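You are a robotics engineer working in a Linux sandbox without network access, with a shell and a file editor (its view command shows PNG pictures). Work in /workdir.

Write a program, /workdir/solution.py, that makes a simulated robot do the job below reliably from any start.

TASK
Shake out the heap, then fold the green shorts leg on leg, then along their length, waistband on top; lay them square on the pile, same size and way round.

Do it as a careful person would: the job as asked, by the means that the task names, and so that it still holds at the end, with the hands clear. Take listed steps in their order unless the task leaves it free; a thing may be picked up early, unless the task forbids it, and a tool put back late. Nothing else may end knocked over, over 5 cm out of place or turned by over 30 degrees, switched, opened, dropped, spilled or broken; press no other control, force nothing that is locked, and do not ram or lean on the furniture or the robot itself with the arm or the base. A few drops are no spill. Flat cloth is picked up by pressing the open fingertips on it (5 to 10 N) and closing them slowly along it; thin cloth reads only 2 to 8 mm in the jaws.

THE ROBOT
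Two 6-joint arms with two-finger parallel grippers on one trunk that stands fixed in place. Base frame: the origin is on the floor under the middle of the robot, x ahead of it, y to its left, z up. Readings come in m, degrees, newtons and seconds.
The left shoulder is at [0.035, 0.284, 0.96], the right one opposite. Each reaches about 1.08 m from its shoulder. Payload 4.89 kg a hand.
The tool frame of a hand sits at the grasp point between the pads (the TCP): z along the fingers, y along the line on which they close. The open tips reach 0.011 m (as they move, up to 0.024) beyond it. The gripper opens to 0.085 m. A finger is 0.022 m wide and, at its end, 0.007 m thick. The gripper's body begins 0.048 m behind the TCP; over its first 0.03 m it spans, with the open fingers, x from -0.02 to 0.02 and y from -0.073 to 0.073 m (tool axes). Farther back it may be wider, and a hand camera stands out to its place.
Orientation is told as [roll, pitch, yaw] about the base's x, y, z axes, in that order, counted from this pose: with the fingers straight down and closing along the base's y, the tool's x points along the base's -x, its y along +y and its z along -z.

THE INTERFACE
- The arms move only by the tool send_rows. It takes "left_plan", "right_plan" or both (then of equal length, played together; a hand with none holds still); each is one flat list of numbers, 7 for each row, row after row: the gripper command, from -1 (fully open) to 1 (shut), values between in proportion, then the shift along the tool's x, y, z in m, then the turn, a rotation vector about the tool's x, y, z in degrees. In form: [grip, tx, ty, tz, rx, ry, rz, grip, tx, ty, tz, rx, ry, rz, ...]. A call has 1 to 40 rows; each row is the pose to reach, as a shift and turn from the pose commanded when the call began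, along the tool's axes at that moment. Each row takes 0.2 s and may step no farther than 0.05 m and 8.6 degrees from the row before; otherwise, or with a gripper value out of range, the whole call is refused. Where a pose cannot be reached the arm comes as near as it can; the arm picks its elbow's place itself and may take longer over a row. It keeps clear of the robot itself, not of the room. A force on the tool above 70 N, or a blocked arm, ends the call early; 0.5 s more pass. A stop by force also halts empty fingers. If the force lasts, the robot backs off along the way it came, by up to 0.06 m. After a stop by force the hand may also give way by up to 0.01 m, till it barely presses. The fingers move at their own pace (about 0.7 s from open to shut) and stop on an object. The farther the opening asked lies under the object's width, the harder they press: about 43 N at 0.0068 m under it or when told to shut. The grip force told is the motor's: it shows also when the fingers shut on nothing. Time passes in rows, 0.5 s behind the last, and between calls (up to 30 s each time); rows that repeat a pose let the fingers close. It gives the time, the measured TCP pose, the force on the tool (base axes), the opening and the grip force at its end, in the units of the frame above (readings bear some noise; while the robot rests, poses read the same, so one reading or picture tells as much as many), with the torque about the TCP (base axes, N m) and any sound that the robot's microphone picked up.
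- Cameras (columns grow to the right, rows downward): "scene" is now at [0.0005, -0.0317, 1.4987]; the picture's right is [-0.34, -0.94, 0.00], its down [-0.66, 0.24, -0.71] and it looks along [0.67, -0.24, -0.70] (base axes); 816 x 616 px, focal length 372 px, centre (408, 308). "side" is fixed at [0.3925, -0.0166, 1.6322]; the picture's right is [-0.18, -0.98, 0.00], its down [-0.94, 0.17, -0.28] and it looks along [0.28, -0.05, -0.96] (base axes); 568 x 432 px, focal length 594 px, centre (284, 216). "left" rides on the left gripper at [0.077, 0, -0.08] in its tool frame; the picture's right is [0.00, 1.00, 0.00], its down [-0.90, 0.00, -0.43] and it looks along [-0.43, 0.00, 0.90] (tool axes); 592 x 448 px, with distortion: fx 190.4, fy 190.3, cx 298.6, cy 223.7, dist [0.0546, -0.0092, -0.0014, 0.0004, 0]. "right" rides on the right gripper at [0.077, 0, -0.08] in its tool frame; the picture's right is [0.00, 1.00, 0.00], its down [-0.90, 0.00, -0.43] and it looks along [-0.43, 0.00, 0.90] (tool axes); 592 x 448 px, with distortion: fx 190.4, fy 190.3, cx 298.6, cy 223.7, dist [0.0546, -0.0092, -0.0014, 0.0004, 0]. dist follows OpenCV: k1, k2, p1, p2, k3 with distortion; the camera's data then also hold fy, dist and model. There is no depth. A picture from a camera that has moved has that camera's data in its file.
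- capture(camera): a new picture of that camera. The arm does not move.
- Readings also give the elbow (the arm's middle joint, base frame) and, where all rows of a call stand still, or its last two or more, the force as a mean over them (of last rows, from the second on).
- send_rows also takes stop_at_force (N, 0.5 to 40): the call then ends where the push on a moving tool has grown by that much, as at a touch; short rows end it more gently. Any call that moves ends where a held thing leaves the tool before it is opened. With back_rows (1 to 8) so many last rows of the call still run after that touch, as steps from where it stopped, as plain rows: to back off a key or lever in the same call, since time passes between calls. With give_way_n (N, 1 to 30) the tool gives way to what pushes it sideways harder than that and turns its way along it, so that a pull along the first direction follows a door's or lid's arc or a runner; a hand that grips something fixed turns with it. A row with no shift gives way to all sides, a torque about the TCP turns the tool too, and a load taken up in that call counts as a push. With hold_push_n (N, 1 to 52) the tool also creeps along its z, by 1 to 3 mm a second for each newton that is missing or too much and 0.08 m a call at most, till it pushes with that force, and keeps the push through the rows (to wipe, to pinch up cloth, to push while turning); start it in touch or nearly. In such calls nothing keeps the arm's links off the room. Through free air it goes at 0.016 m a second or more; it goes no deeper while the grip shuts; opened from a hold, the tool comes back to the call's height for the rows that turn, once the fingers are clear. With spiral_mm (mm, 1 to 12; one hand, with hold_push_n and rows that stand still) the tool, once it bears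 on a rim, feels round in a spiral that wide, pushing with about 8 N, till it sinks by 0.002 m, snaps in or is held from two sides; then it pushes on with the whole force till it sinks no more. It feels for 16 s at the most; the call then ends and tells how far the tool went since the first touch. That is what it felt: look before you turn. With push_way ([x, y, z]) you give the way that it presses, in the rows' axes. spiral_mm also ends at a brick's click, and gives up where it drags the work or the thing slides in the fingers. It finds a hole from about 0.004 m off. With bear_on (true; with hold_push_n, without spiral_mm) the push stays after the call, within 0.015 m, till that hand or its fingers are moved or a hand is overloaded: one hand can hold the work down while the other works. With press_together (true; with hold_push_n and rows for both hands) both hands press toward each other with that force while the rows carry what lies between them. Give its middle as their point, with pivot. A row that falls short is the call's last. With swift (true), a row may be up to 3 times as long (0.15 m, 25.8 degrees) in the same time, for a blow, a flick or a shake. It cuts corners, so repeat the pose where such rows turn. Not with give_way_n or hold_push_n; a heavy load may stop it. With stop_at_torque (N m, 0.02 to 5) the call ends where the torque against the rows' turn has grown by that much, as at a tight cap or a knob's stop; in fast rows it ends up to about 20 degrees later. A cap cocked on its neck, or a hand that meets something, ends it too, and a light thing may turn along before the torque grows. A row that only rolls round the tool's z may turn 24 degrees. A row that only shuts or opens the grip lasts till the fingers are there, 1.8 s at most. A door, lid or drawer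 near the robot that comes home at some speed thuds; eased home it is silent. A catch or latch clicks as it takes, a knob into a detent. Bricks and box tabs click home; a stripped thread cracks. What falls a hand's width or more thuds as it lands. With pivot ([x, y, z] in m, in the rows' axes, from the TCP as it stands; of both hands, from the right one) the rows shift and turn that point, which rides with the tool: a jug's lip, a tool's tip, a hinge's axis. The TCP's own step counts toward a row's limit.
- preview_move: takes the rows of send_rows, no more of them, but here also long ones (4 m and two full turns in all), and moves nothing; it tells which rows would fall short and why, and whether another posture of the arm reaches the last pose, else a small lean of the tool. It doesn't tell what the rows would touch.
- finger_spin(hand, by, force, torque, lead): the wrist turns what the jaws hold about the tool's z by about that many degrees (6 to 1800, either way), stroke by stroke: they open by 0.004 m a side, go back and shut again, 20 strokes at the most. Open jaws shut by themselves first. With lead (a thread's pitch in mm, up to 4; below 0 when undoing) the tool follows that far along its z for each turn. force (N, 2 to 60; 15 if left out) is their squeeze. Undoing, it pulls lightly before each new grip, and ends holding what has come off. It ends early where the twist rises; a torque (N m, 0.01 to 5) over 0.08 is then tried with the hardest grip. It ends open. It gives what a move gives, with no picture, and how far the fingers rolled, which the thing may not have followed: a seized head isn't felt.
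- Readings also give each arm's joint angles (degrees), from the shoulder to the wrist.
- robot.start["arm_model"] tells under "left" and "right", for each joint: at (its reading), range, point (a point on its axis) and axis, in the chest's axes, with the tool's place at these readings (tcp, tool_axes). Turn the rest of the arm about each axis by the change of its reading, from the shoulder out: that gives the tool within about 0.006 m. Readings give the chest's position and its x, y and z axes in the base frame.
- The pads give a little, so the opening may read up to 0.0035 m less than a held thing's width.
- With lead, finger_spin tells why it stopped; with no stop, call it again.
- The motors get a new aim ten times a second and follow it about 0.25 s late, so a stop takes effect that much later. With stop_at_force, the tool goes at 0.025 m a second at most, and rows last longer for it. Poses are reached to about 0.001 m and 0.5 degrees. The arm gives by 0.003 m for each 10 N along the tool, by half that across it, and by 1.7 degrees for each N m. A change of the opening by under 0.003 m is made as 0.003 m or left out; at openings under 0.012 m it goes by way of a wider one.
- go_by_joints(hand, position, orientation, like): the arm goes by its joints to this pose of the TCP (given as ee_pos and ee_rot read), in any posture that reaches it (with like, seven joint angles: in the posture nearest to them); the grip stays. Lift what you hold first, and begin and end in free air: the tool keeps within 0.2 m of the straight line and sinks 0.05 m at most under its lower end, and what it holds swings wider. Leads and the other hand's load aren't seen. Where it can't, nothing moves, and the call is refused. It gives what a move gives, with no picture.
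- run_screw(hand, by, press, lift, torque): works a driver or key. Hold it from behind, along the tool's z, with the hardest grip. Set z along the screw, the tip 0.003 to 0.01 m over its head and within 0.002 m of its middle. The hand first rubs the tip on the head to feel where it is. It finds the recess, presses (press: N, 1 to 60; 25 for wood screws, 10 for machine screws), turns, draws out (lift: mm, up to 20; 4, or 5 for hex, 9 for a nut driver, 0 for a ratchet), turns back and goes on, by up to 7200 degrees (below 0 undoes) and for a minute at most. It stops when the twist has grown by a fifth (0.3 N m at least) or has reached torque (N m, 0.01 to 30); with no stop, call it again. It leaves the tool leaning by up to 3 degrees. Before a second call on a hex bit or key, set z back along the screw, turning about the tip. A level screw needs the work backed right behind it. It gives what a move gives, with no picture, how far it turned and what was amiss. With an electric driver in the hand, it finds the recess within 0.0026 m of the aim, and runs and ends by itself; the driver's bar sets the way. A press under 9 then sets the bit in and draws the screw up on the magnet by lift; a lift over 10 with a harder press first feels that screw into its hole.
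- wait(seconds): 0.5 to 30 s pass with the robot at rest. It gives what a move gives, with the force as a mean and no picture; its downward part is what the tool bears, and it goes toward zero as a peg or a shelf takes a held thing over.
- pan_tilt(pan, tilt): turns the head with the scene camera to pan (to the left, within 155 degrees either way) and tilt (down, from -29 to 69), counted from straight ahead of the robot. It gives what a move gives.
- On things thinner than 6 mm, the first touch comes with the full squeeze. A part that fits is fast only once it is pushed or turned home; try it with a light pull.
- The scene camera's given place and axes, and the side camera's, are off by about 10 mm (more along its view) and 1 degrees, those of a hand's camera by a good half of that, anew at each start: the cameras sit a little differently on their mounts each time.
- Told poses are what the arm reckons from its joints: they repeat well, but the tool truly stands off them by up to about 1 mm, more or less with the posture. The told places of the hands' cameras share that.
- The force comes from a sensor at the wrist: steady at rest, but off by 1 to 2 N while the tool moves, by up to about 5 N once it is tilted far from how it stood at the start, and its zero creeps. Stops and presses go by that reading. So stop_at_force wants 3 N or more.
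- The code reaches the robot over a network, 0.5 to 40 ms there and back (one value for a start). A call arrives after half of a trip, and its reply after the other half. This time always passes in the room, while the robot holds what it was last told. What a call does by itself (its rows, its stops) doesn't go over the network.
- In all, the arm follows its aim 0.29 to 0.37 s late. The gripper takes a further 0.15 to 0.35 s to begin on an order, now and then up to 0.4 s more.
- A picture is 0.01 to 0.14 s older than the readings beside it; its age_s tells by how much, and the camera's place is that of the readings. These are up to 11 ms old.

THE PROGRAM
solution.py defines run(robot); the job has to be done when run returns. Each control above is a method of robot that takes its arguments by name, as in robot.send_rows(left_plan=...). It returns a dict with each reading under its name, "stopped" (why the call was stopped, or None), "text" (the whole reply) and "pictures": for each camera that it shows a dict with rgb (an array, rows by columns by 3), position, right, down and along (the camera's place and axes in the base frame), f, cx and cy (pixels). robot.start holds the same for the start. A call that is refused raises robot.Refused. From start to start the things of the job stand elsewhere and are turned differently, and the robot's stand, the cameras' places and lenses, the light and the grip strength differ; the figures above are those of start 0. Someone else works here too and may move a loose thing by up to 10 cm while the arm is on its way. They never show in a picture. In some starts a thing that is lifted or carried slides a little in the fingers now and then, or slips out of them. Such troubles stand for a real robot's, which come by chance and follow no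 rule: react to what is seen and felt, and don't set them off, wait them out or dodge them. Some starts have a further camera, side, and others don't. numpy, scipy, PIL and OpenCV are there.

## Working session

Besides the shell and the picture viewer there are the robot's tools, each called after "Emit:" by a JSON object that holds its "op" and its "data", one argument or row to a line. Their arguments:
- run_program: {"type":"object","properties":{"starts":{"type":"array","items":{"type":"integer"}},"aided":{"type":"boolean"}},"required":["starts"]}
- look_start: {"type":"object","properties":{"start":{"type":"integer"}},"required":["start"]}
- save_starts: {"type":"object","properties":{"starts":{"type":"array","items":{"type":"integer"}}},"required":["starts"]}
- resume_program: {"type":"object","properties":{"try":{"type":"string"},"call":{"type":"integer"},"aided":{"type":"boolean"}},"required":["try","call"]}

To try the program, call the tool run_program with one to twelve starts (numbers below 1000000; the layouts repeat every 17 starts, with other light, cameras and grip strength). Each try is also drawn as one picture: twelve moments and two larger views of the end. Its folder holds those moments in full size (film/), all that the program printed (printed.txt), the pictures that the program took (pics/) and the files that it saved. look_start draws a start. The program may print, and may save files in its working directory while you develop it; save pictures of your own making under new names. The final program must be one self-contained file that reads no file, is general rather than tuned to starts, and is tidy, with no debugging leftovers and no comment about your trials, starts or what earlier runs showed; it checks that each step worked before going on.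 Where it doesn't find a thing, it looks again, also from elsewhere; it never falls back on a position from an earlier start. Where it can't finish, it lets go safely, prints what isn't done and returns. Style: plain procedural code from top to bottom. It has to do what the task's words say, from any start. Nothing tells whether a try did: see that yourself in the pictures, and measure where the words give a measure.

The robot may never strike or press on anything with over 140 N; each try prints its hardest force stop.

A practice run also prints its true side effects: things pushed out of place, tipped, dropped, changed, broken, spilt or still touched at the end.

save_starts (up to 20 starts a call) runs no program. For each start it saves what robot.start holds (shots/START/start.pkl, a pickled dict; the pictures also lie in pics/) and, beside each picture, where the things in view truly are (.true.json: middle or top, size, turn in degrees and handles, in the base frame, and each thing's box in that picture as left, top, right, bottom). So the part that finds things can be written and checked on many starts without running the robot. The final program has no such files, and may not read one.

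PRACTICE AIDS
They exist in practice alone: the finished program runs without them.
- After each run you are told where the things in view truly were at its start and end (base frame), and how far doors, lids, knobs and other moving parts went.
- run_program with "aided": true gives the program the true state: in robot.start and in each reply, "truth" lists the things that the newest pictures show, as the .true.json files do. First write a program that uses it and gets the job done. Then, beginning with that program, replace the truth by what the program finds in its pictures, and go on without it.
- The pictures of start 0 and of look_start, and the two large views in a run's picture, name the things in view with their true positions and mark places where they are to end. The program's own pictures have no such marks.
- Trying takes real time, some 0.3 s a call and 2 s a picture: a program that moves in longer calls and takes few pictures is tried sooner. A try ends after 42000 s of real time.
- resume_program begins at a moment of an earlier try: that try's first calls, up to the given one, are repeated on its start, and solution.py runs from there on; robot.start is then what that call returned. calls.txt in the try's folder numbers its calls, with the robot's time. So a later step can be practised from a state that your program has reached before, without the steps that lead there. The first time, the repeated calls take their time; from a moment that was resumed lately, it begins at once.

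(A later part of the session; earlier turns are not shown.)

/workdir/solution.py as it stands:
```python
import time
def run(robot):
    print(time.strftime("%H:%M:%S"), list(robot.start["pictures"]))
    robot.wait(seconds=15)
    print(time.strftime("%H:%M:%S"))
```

View /workdir/tmp/a.png

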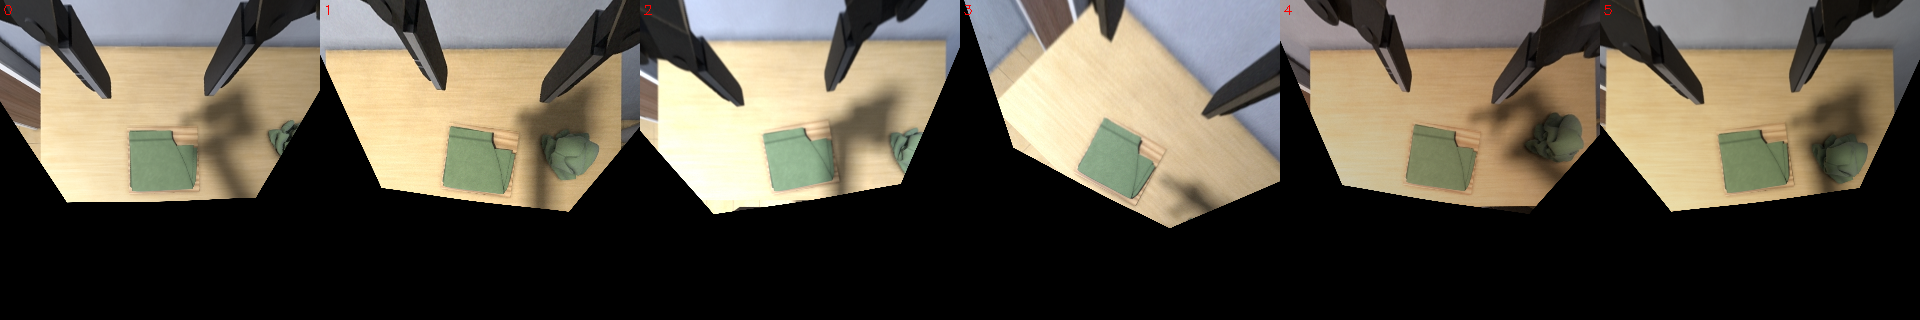

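```bash
cd /workdir; ls; cat build.sh; wc -l src/*; cat src/a_core.py
```

```text
base.py
build.sh
e1.py
e2.py
e3.py
e4.py
geo.py
mock.py
mock2.py
mont.py
pics
pl.py
plog.py
runs
shots
sm.py
sn.py
solution.py
src
start0
tmp
cat src/a_core.py src/b_survey.py src/c_fold.py src/z_dev.py > solution.py
  347 src/a_core.py
  181 src/b_survey.py
  535 src/c_fold.py
   47 src/z_dev.py
 1110 total
"""Shakes out a heap of green shorts, folds them twice and lays them on their pile."""
import re
import pickle, time  #dev

import cv2
import numpy as np
from scipy.spatial import cKDTree
from scipy.spatial.transform import Rotation

# The cut of the shorts in m: half widths, and lengths counted from the top of the waistband.
WAIST, HIP, HEM = 0.195, 0.283, 0.305
BAND, RISE, LENGTH = 0.034, 0.275, 0.475
# A folded pair, seen from above: u from the second fold to the waistband, v to the left.
PACK = np.array([[0, 0], [0, -0.285], [0.05, -0.31], [0.205, -0.317], [0.205, -0.225], [0.278, -0.195], [0.278, 0]])
SIZE = np.ptp(PACK, axis=0)
MIDDLE = (PACK.min(0) + PACK.max(0)) / 2
# The pile's height over the table, and half the size of the board under it.
PILE_HEIGHT, BOARD = 0.04, np.array([0.163, 0.175])

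HANDS = ("left", "right")
SIDE = {"left": 1.0, "right": -1.0}
OTHER = {"left": "right", "right": "left"}
BASE = {h: np.array([0.06, 0.42 * SIDE[h]]) for h in HANDS}
DOWN = np.diag([-1.0, 1.0, -1.0])
OPEN = 0.085
# What the open gripper hides of the right half of its camera's picture, in focal lengths.
FINGERS = np.array([[0.26, 0.6], [0.26, 0.11], [0.5, 0.11], [2.0, 0.9], [2.0, 2.0]])
S = {}


class Trouble(Exception):
    """A step did not work."""


# ---------------------------------------------------------------- plane geometry

def unit(v):
    return np.asarray(v, float) / max(np.linalg.norm(v), 1e-9)


def heading(v):
    return np.degrees(np.arctan2(v[1], v[0]))


def way(angle):
    return np.array([np.cos(np.radians(angle)), np.sin(np.radians(angle))])


def wrap(angle, about=0.0, period=360.0):
    return (angle - about + period / 2) % period - period / 2 + about


def to_base(frame, uv):
    """A frame is (x, y, angle); u runs along its angle and v to the left of that."""
    return frame[:2] + np.asarray(uv, float) @ np.array([way(frame[2]), way(frame[2] + 90)])


def to_frame(frame, xy):
    return (np.asarray(xy, float) - frame[:2]) @ np.array([way(frame[2]), way(frame[2] + 90)]).T


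def resample(polygon, step):
    ring = np.vstack([polygon, polygon[:1]])
    arc = np.r_[0, np.cumsum(np.linalg.norm(np.diff(ring, axis=0), axis=1))]
    marks = np.arange(0, arc[-1], step)
    return np.c_[np.interp(marks, arc, ring[:, 0]), np.interp(marks, arc, ring[:, 1])]


def area(polygon):
    x, y = polygon.T
    return 0.5 * (x @ np.roll(y, -1) - y @ np.roll(x, -1))


# ---------------------------------------------------------------- arms
# A pose is [x, y, z, yaw, lean_x, lean_y]; the lean (degrees) tells where the fingers point.

def axes(pose):
    lean = Rotation.from_rotvec([pose[5], -pose[4], 0], degrees=True)
    return (lean * Rotation.from_euler("z", pose[3], degrees=True)).as_matrix() @ DOWN


def bearing(h, xy):
    return heading(np.asarray(xy[:2]) - [0.06, 0.3 * SIDE[h]])


def pose_of(h):
    p = np.array(S["reading"][h + "_ee_pos"], float)
    R = Rotation.from_euler("xyz", S["reading"][h + "_ee_rot"], degrees=True).as_matrix() @ DOWN
    lean = unit(R[:2, 2]) * np.degrees(np.arccos(np.clip(-R[2, 2], -1, 1)))
    upright = Rotation.from_rotvec([-lean[1], lean[0], 0], degrees=True).as_matrix() @ R
    return np.r_[p, wrap(heading(upright[:, 1]) - 90, bearing(h, p)), lean]


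def posture(h, pose):
    """How much room the arm has left in this pose (m), and its wrist points and elbow."""
    mirror = np.array([1.0, SIDE[h], 1.0])
    shoulder = np.array([0.06, 0.42, 0.96])
    R = axes(pose)
    x, z = R[:, 0] * mirror, R[:, 2] * mirror
    outer = pose[:3] * mirror - 0.242 * z - shoulder
    radius = max(np.hypot(outer[0], outer[1]), 0.13)
    turn = np.arctan2(outer[1], outer[0]) + np.arcsin(0.127 / radius)
    normal = np.array([np.sin(turn), -np.cos(turn), 0.0])
    link = unit(np.cross(normal, z))
    middle = outer - 0.1 * link
    inner = middle - 0.127 * normal
    span = np.linalg.norm(inner)
    elbow = 0.52 * inner + np.cross(normal, inner / span) * np.sqrt(max(0.425 ** 2 - (0.52 * span) ** 2, 0))
    bend = np.degrees(np.arccos(np.clip(z @ normal, -1, 1)))
    roll = np.degrees(np.arctan2(np.cross(-link, x) @ z, -link @ x))
    room = min(0.8 - span, radius - 0.3, (65 - abs(bend - 90)) / 200, (160 - abs(roll)) / 200)
    return room, (np.array([outer, middle, inner, elbow]) + shoulder) * mirror


def arm_balls(h, pose):
    """Centres and radii of balls that fill the hand and the forearm."""
    outer, middle, inner, elbow = posture(h, pose)[1]
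    hand = np.array([[0, 0, 0], [0, 0.04, -0.055], [0, -0.04, -0.055], [0.08, 0, -0.085], [0, 0, -0.11], [0, 0, -0.17]])
    centres = np.vstack([pose[:3] + hand @ axes(pose).T, outer, middle, np.linspace(inner, elbow, 6)])
    return centres, np.r_[0.03, 0.035, 0.035, 0.035, 0.05, 0.05, 0.07, 0.07, 0.07, np.full(5, 0.055)]


def arm_gap(poses):
    (a, ra), (b, rb) = (arm_balls(h, poses[h]) for h in HANDS)
    return (np.linalg.norm(a[:, None] - b, axis=2) - ra[:, None] - rb).min()


def reachable(h, xy, height, yaw, lean=(0, 0), along=None, most=70):
    """The pose at this height over the table, with the lean nearest to the wanted one that the arm can take."""
    along = way(bearing(h, xy)) if along is None else along
    leans = [share * np.array(lean) + extra * along for share in ((1, 0.5, 0) if np.any(lean) else (1,))
             for extra in range(-most, most + 1, 5)]
    tries = [np.r_[xy, S["table"] + height, yaw, tried] for tried in sorted(leans, key=lambda v: np.linalg.norm(v - lean))]
    for pose in tries:
        if posture(h, pose)[0] > 0:
            return pose
    return max(tries, key=lambda pose: posture(h, pose)[0])


def moved(h, pose, shift):
    return reachable(h, pose[:2] + shift[:2], pose[2] + shift[2] - S["table"], pose[3], pose[4:])


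def width(h):
    return S["reading"][h + "_gripper_width"]


def check_hold():
    empty = [h for h in S["holding"] if width(h) < 0.0008]
    S["holding"] -= set(empty)
    if empty:
        raise Trouble("the %s hand has no cloth" % empty[0])


def play(paths, **options):
    """Sends paths, lists of (pose, opening) by hand. Returns whether a wanted touch ended them."""
    count = len(next(iter(paths.values())))
    done = 0
    while done < count:
        plans = {}
        for h, path in paths.items():
            now = pose_of(h)
            R = axes(now)
            rows = [[1 - 2 * opening / OPEN, *(R.T @ (pose[:3] - now[:3])),
                     *Rotation.from_matrix(R.T @ axes(pose)).as_rotvec(degrees=True)]
                    for pose, opening in path[done:done + 40]]
            plans[h + "_plan"] = np.ravel(rows).tolist()
            S["opening"][h] = path[-1][1]
        try:
            S["reading"] = S["robot"].send_rows(**plans, **options)
        except S["robot"].Refused as why:
            raise Trouble("a move was refused: %s" % why)
        stop = S["reading"]["stopped"]
        if stop: log("stop " + stop)  #dev
        check_hold()
        if not stop:
            done += 40
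        elif "left the tool" in stop:
            rest = [{h: paths[h][k][0] for h in paths} for k in range(done + int(re.search(r"\d+", stop).group()) - 1, count)]
            lead = steps({h: pose_of(h) for h in paths}, rest[0], 0.045, 8)
            paths = {h: [(row[h], paths[h][-1][1]) for row in lead + rest[1:]] for h in paths}
            count, done = len(lead) + len(rest) - 1, 0
            if count == 1:
                break
        elif "stop_at_force" in options:
            return True
        else:
            raise Trouble(stop)
    return False


def steps(start, end, step, turn):
    """Rows from one set of poses to another, none longer than step (m) or turn (degrees)."""
    count = 1
    for h in start:
        marks = Rotation.from_matrix([axes(pose) for pose in np.linspace(start[h], end[h], 7)])
        angle = 6 * np.degrees((marks[:-1].inv() * marks[1:]).magnitude().max())
        count = max(count, np.linalg.norm(end[h][:3] - start[h][:3]) / step, angle / turn)
    count = int(np.ceil(count - 1e-6))
    return [{h: start[h] + (end[h] - start[h]) * k / count for h in start} for k in range(1, count + 1)]


def go(*stations, step=0.046, opening=None, **options):
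    """Moves through stations, poses by hand, unless the arms would meet on the way."""
    now = {h: pose_of(h) for h in HANDS}
    least_gap = min(arm_gap(now) - 0.005, 0.0)
    rows = []
    for station in stations:
        end = {h: np.array(station.get(h, now[h]), float) for h in HANDS}
        for h in HANDS:
            end[h][3] = wrap(end[h][3], bearing(h, end[h]))
        rows += steps(now, end, step, 8)
        now = end
    if min(arm_gap(row) for row in rows) < least_gap:
        log("gaps %s %s" % (np.round([arm_gap(row) for row in rows], 2), min(rows, key=arm_gap)))  #dev
        raise Trouble("the arms would meet")
    moving = [h for h in HANDS if any(h in station for station in stations)]
    opening = {**S["opening"], **(opening or {})}
    return play({h: [(row[h], opening[h]) for row in rows] for h in moving}, **options)


def shifted(hands, shift):
    return {h: pose_of(h) + np.r_[shift, 0, 0, 0] for h in hands}


def set_jaws(hands, opening):
    S["holding"] -= set(hands)
    play({h: [(pose_of(h), opening)] for h in hands})


def parked(h):
    y = SIDE[h] * max(SIDE[h] * S["work"][1] + 0.45, 0.25)
    return reachable(h, np.array([0.52, y]), 0.36, -45 * SIDE[h])


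def with_other(poses):
    """Adds a pose for the other hand: parked, or leaned out of the way if it holds cloth."""
    for h in set(HANDS) - set(poses):
        tries = [moved(h, pose_of(h) - [0, 0, 0, 0, 0, lean * SIDE[h]], [0, 0, 0]) for lean in range(0, 50, 10)]
        tries = tries if h in S["holding"] else [parked(h)]
        poses = {**poses, h: max(tries, key=lambda pose: min(arm_gap({**poses, h: pose}), 0.04))}
    return poses


def tip_length(opening):
    """How far the fingertips reach beyond the grasp point."""
    return 0.011 + 0.0575 * (np.sqrt(1 - (0.6436 - (OPEN - opening) / 0.115) ** 2) - 0.7654)


# ---------------------------------------------------------------- pictures

def project(picture, points):
    d = np.asarray(points, float) - picture["position"]
    depth = d @ picture["along"]
    x, y = (d @ picture[k] / np.maximum(depth, 1e-3) for k in ("right", "down"))
    if picture.get("dist") is not None:
        k1, k2, p1, p2, k3 = picture["dist"]
        r = np.minimum(x * x + y * y, 4.5)
        gain = 1 + k1 * r + k2 * r ** 2 + k3 * r ** 3
        x, y = x * gain + 2 * p1 * x * y + p2 * (r + 2 * x * x), y * gain + p1 * (r + 2 * y * y) + 2 * p2 * x * y
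    pixels = np.stack([picture["cx"] + picture["f"] * x, picture["cy"] + picture.get("fy", picture["f"]) * y], -1)
    return np.where((depth > 0.01)[..., None], np.clip(pixels, -1e4, 1e4), -1e4)


def take(camera):
    picture = S["robot"].capture(camera=camera)["pictures"][camera]
    keep(picture, camera)  #dev
    return analyse(picture, camera)


def analyse(picture, camera):
    """Adds the brightness, the green cloth (judged against the wood) and what the fingers leave free."""
    rgb = cv2.GaussianBlur(picture["rgb"].astype(np.float32), (0, 0), 0.8) + 4
    over_red, over_blue = np.log(rgb[..., 1] / rgb[..., 0]), np.log(rgb[..., 1] / rgb[..., 2])
    if camera not in S["wood"]:
        wood = (over_blue - over_red > 0.3) & (over_red < 0) & (rgb.mean(-1) > 70)
        if wood.sum() > 2000:
            S["wood"][camera] = np.median(over_red[wood]), np.median(over_blue[wood])
    red, blue = S["wood"].get(camera, (-0.16, 0.37))
    a, b = over_red - red, over_blue - blue
    green = ((a > 0.15) & (b > -0.25) & (a + b > 0.04)).astype(np.uint8)
    free = np.ones(green.shape, np.float32)
    if camera in HANDS:
        outline = np.vstack([FINGERS, FINGERS[::-1] * [-1, 1]]) * picture["f"] + [picture["cx"], picture["cy"]]
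        cv2.fillPoly(free, [outline.astype(np.int32)], 0)
    return dict(picture, free=free, warmth=over_blue - over_red, light=np.log(picture["rgb"].mean(-1, dtype=np.float32) + 4),
                green=cv2.morphologyEx(green, cv2.MORPH_OPEN, np.ones((2, 2), np.uint8)).astype(np.float32))


def sample(picture, layer, xy, z):
    """A layer of the picture at a grid of places on a level plane."""
    pixels = project(picture, np.concatenate([xy, np.full(xy.shape[:2] + (1,), z)], -1)).astype(np.float32)
    return cv2.remap(picture[layer], pixels[..., 0], pixels[..., 1], cv2.INTER_LINEAR)


def grid(centre, half, step, angle=0.0):
    marks = np.arange(-half, half, step)
    return to_base(np.r_[centre, angle], np.stack(np.meshgrid(marks, marks, indexing="ij"), -1))


def without_pile(picture):
    """The picture with the pile taken out of its green."""
    rim = to_base(S["pile"], PACK + 0.015 * np.sign(PACK - PACK.mean(0)))
    rim = resample(rim, 0.04)
    box = np.vstack([np.c_[rim, np.full(len(rim), S["table"] + z)] for z in (0.005, PILE_HEIGHT + 0.005)])
    pixels = project(picture, box)
    pixels = pixels[np.abs(pixels).max(1) < 5000].astype(np.int32)
    green = picture["green"].copy()
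    if len(pixels) > 2:
        cv2.fillConvexPoly(green, cv2.convexHull(pixels), 0)
    return dict(picture, green=green)


def outlines(picture, centre, z, half=0.55, step=0.0025):
    """The outlines (counter-clockwise, a point every 4 mm) of the green things on a plane, largest first."""
    xy = grid(centre, half, step)
    mask = ((sample(picture, "green", xy, z) > 0.5) & (sample(picture, "free", xy, z) > 0.5)).astype(np.uint8)
    mask = cv2.morphologyEx(mask, cv2.MORPH_CLOSE, np.ones((3, 3), np.uint8))
    mask = cv2.morphologyEx(mask, cv2.MORPH_OPEN, np.ones((3, 3), np.uint8))
    found = []
    for contour in cv2.findContours(mask, cv2.RETR_EXTERNAL, cv2.CHAIN_APPROX_NONE)[0]:
        ring = xy[contour[:, 0, 1], contour[:, 0, 0]]
        if abs(area(ring)) > 0.003:
            ring = sum(np.roll(ring, k, 0) for k in (-1, 0, 1)) / 3
            found.append(resample(ring if area(ring) > 0 else ring[::-1], 0.004))
    return sorted(found, key=area, reverse=True)


def match(outline, shape, angles):
    """The frame in which the shape lies best on the outline, and the distance left between them."""
    points = resample(shape, 0.005)
    tree, own_tree = cKDTree(outline), cKDTree(points)
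    fits = []
    for angle in angles:
        frame = np.r_[outline.mean(0) - to_base(np.array([0, 0, angle]), points.mean(0)), angle]
        for _ in range(30):
            placed = to_base(frame, points)
            distance, index = tree.query(placed)
            weight = 1 / np.maximum(distance, 0.004)
            middle, aim = np.average(placed, 0, weight), np.average(outline[index], 0, weight)
            m = ((placed - middle) * weight[:, None]).T @ (outline[index] - aim)
            turn = np.degrees(np.arctan2(m[0, 1] - m[1, 0], m[0, 0] + m[1, 1]))
            frame = np.r_[to_base(np.r_[aim, turn], frame[:2] - middle), frame[2] + turn]
        error = np.r_[distance, own_tree.query(to_frame(frame, outline))[0]]
        fits.append((np.sqrt(np.mean(error ** 2)), np.r_[frame[:2], wrap(frame[2])]))
    error, frame = min(fits, key=lambda fit: fit[0])
    return frame, error
```

```bash
cd /workdir; cat src/b_survey.py; cat src/z_dev.py
```

```text
# ---------------------------------------------------------------- the table, the pile and the heap

def cloth_level(pictures):
    """The height at which the green things of different pictures fall on each other."""
    xy = grid([0.7, 0.15], 0.8, 0.01)
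    levels = np.arange(0.5, 1.0, 0.01)
    scores = []
    for z in levels:
        green = [sample(p, "green", xy, z) * sample(p, "free", xy, z) for p in pictures]
        free = [sample(p, "free", xy, z) for p in pictures]
        pairs = [(i, k) for i in range(len(pictures)) for k in range(i)]
        both = sum((green[i] * green[k]).sum() for i, k in pairs)
        either = sum((np.maximum(green[i], green[k]) * free[i] * free[k]).sum() for i, k in pairs)
        scores.append(both / (either + 50))
    return levels[np.argmax(scores)]


def find_things(pictures, z):
    """The frame of the pile and the middle of the heap; None for what is not seen."""
    things = [ring for p in pictures for ring in outlines(p, [0.7, 0.15], z, 0.9, 0.004) if 0.02 < area(ring) < 0.2]
    fits = [match(ring, PACK, range(0, 360, 45)) for ring in things]
    if not fits or min(error for _, error in fits) > 0.012:
        return None, None
    pile = min(fits, key=lambda fit: fit[1])[0]
    middle = to_base(pile, PACK.mean(0))
    others = np.array([ring.mean(0) for ring in things if np.linalg.norm(ring.mean(0) - middle) > 0.22])
    if not len(others):
        return pile, None
    votes = np.linalg.norm(others[:, None] - others, axis=2) < 0.12
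    return pile, others[votes[np.argmax(votes.sum(1))]].mean(0)


def pile_distance(xy):
    """How far places lie outside the pile and the board under it."""
    beyond = np.abs(to_frame(S["pile"], xy) - MIDDLE) - BOARD
    return np.linalg.norm(np.maximum(beyond, 0), axis=-1) + np.minimum(beyond.max(-1), 0)


def find_edges(pictures, heap):
    """The table's edges, as (outward normal, offset): the first long sharp lines around the heap and the pile."""
    step, bins = 0.005, 150
    middle = (2 * heap + to_base(S["pile"], PACK.mean(0))) / 3
    xy = grid(middle, bins * step, step)
    maps = []
    for p in pictures:
        bare = (sample(p, "free", xy, S["table"]) > 0.99) & (sample(p, "green", xy, S["table"]) < 0.01)
        bare = cv2.erode((bare & (pile_distance(xy) > 0)).astype(np.uint8), np.ones((9, 9), np.uint8)) > 0
        fine, coarse, tint = (np.stack(np.gradient(cv2.GaussianBlur(sample(p, layer, xy, S["table"]), (0, 0), blur)), -1)[bare]
                              for layer, blur in (("light", 0.7), ("light", 3.5), ("warmth", 1.0)))
        fine *= (np.linalg.norm(fine, axis=-1) > 1.7 * np.linalg.norm(coarse, axis=-1))[:, None]
        maps.append(((fine / 0.025, tint / 0.06), xy[bare] - middle))

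    def lines(angle):
        """By picture and distance: along what share of a line the brightness or the colour jumps."""
        shares = []
        for slopes, place in maps:
            across = place @ way(angle)
            near = (np.abs(place @ way(angle + 90)) < 0.35) & (across > 0) & (across < bins * step)
            index = (across[near] / step).astype(int)
            count = np.bincount(index, minlength=bins)
            jumps = [np.clip(slope[near] @ way(angle), -1, 1) for slope in slopes]
            total = np.max([np.abs(np.bincount(index, jump, minlength=bins)) for jump in jumps], 0)
            shares.append(np.where(count > 40, total / np.maximum(count, 70), np.nan))
        return np.array(shares)

    angles = np.arange(0, 90, 1.0)
    angle = angles[np.argmax([sum(np.nansum(lines(a + k) ** 2) for k in (0, 90, 180, 270)) for a in angles])]
    edges = []
    for outward in angle + np.arange(0, 360, 90):
        shares = lines(outward)
        spread = cv2.dilate(np.nan_to_num(shares), np.ones((1, 7)))
        votes = (spread.max(0) + spread.sum(0) / np.maximum(np.isfinite(shares).sum(0), 2)) / 2
        offsets = middle @ way(outward) + (np.arange(bins) + 0.5) * step
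        inside = max(heap @ way(outward) + 0.12, (to_base(S["pile"], PACK) @ way(outward)).max())
        strong = np.nonzero((votes > 0.57) & (offsets > inside))[0]
        if len(strong):
            edges.append((way(outward), offsets[strong[0]] + 3 * step))
    return edges


def edge_distance(xy):
    """How far places lie inside the table's edges."""
    return np.min([offset - xy @ normal for normal, offset in S["edges"]] + [np.ones(xy.shape[:-1])], 0)


def wall_distance(xy):
    """How far places lie before the table's far edge, where a wall may stand."""
    return np.min([offset - xy @ normal for normal, offset in S["edges"] if normal[0] > 0.5 and offset > 0.6]
                  + [np.ones(xy.shape[:-1])], 0)


def free_distance(xy):
    return np.minimum(edge_distance(xy), pile_distance(xy))


def best_place(spots, hands, angles, liked=0.0):
    """The frame that best keeps spots (u, v, margin) on free table and points (hand, u, v, reach) within reach."""
    x, y, angle = (a.ravel() for a in np.meshgrid(np.arange(0.3, 1.0, 0.01), np.arange(-0.6, 0.7, 0.01), angles))
    origin, along, left = np.c_[x, y], way(angle).T, way(angle + 90).T
    spots = np.vstack([spots, np.mean(spots, 0) + [0, 0, 0.07]])
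    lacks = [margin - free_distance(origin + u * along + v * left) for u, v, margin in spots]
    for h, u, v, reach in hands:
        place = origin + u * along + v * left
        distance = np.linalg.norm(place - BASE[h], axis=1)
        lacks += [distance - reach, 0.42 - distance, -SIDE[h] * place[:, 1] - 0.32, 2 * (0.11 - wall_distance(place))]
    best = np.argmin(np.exp(np.array(lacks) / 0.025).sum(0) + 0.5 * ((angle - liked) / 30) ** 2)
    return np.r_[origin[best], angle[best]]


def touch_table(xy, level):
    """Feels the height of the table at a bare spot."""
    h = nearer_hand(xy)
    S["table"] = level
    go({h: reachable(h, xy, 0.07, 0), OTHER[h]: parked(OTHER[h])}, opening={h: OPEN})
    if not go(shifted([h], [0, 0, -0.17]), stop_at_force=4):
        raise Trouble("no table is felt")
    go({h: pose_of(h)}, {h: pose_of(h)}, {h: pose_of(h)}, hold_push_n=4)
    pose = pose_of(h)
    S["table"] = pose[2] + axes(pose)[2, 2] * tip_length(OPEN) + 0.001
    log("touched %.4f" % S["table"])  #dev
    go({h: moved(h, pose, [0, 0, 0.2])})


def nearer_hand(xy):
    return min(HANDS, key=lambda h: np.linalg.norm(xy - BASE[h]))


def look(xy, distance, yaw=0.0, h=None):
    """A picture from above; the other hand steps aside unless it holds cloth."""
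    h = h or nearer_hand(xy)
    poses = []
    for lean in range(0, 50, 5):
        pose = np.r_[0, 0, 0, wrap(yaw, bearing(h, xy), 180), lean * way(bearing(h, xy))]
        pose[:3] = np.r_[xy, S["table"]] - axes(pose) @ [0.077 - 0.05 * distance, 0, distance - 0.08]
        poses.append(pose)
    pose = max(poses, key=lambda pose: min(posture(h, pose)[0], 0))
    go(with_other({h: pose}), opening={h: OPEN})
    return take(h)


def look_at_pile(height=PILE_HEIGHT):
    """Finds the pile anew from above, and returns that picture."""
    for distance in (0.45, 0.6):
        middle = to_base(S["pile"], MIDDLE)
        picture = look(middle, distance, S["pile"][2], "left")
        rings = outlines(picture, middle, S["table"] + height)
        fits = [match(ring, PACK, S["pile"][2] + np.array([-25, 0, 25])) for ring in rings
                if np.linalg.norm(ring.mean(0) - middle) < 0.2]
        if fits: log("pile %s %.4f" % (fits[0][0].round(3), fits[0][1]))  #dev
        if fits and min(error for _, error in fits) < 0.015:
            S["pile"] = min(fits, key=lambda fit: fit[1])[0]
            break
    return picture


def survey():
    """Finds the table, the pile and the heap, and picks the middle of the free part of the table."""
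    for x, y, z, pan in ((0.6, 0.07, 1.25, 0), (0.65, 0.3, 1.3, 25), (0.65, -0.2, 1.3, -25)):
        go({h: np.r_[x, y + 0.28 * SIDE[h], z, 0, -5, 0] for h in HANDS}, opening={h: OPEN for h in HANDS})
        S["reading"] = S["robot"].pan_tilt(pan=pan, tilt=40)
        pictures = [take(camera) for camera in ("left", "right", "scene")]
        level = cloth_level(pictures)
        S["pile"], heap = find_things(pictures, level)
        if heap is not None:
            break
    else:
        raise Trouble("the heap and the pile are not both seen")
    S["table"], S["work"], S["shorts"] = level - 0.02, heap, heap
    xy = grid(heap, 0.5, 0.02).reshape(-1, 2)
    S["edges"] = find_edges(pictures, heap)
    room = np.minimum(free_distance(xy), np.linalg.norm(xy - heap, axis=1) - 0.15)
    reach = np.min([np.linalg.norm(xy - BASE[h], axis=1) for h in HANDS], 0)
    touch_table(xy[np.argmax(np.minimum(room, 0.09) - np.maximum(np.abs(reach - 0.68) - 0.2, 0) - 0.01 * reach)], level)
    look_at_pile()
    S["edges"] = find_edges(pictures, heap)
    spots = [(*(0.2 * way(angle)), 0.0) for angle in range(0, 360, 45)]
    S["work"] = best_place(spots, [(h, 0, 0, 0.92) for h in HANDS], [0.0])[:2]
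    S["reading"] = S["robot"].pan_tilt(pan=float(heading(S["work"])), tilt=36)
    log("survey level %.2f pile %s edges %s work %s" % (level, S["pile"].round(3), [(round(heading(n)), round(float(o), 2)) for n, o in S["edges"]], S["work"]))  #dev


#dev-begin
LAYOUTS = [(0.713, -0.07), (0.767, 0.003), (0.792, -0.047), (0.692, -0.054), (0.499, -0.086), (0.671, -0.013), (0.702, 0.03), (0.694, 0.039), (0.709, -0.038), (0.68, -0.016), (0.449, -0.303), (0.51, -0.073), (0.569, -0.062), (0.573, 0.204), (0.802, 0.126), (0.523, 0.044), (0.781, 0.09)]
VARIANTS = {0: "mpt", 1: "ost", 2: "ept", 3: "ms", 4: "op", 5: "es", 7: "mst", 10: "opt", 12: "est", 13: "mp", 14: "os", 16: "ep"}


def truth(name="hiking"):
    for t in S["reading"].get("truth") or []:
        if name in t["name"]:
            S["truth", name] = t
            break
    return S.get(("truth", name))


def dev_begin():
    S["t0"], S["n"], S["log"], S["rounds"], S["variant"] = time.time(), 0, open("log.txt", "w"), 3, "ost"
    if truth():
        k = int(np.argmin(np.linalg.norm(np.array(LAYOUTS) - truth()["centre"][:2], axis=1)))
        S["variant"] = VARIANTS.get(k, "ost")
        log("layout %d variant %s" % (k, S["variant"]))


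def log(tag):
    r = S["reading"]
    S["tag"] = re.sub(r"\W+", "", tag.split()[0])
    print("[%s] real %.0f t %.1f" % (tag, time.time() - S["t0"], r["time"]), *["| %s %s f %s w %.4f" % (h[0], pose_of(h).round(3).tolist(), r[h + "_force"], width(h)) for h in HANDS], file=S["log"], flush=True)
    t = truth()
    if t:
        print("    H", t["own_corners"][:2], "W", t["own_corners"][2:], "neck", t["neck"], "open", t["lies_open"], "top", t["top_z"], "corners", t["corners"], file=S["log"], flush=True)


def keep(picture, camera):
    S["n"] += 1
    with open("snap_%02d_%s_%s.pkl" % (S["n"], camera, S.get("tag")), "wb") as f:
        pickle.dump({**picture, "truth": truth(), "S": {k: S.get(k) for k in ("table", "pile", "edges", "wood", "angle", "shorts", "work")}, "reading": {k: v for k, v in S["reading"].items() if k not in ("pictures", "truth")}}, f)
    print("    snap", S["n"], camera, file=S["log"], flush=True)


def dev_waist(edge, best):
    t = truth()
    if edge is None:
        log("no waist")
    elif t:
        W = np.array(t["own_corners"])[2:, :2]
        log("waist %.2f error %s" % (best, np.linalg.norm(edge[[0, -1], None] - W, axis=2).min(1).round(3)))
#dev-end
```

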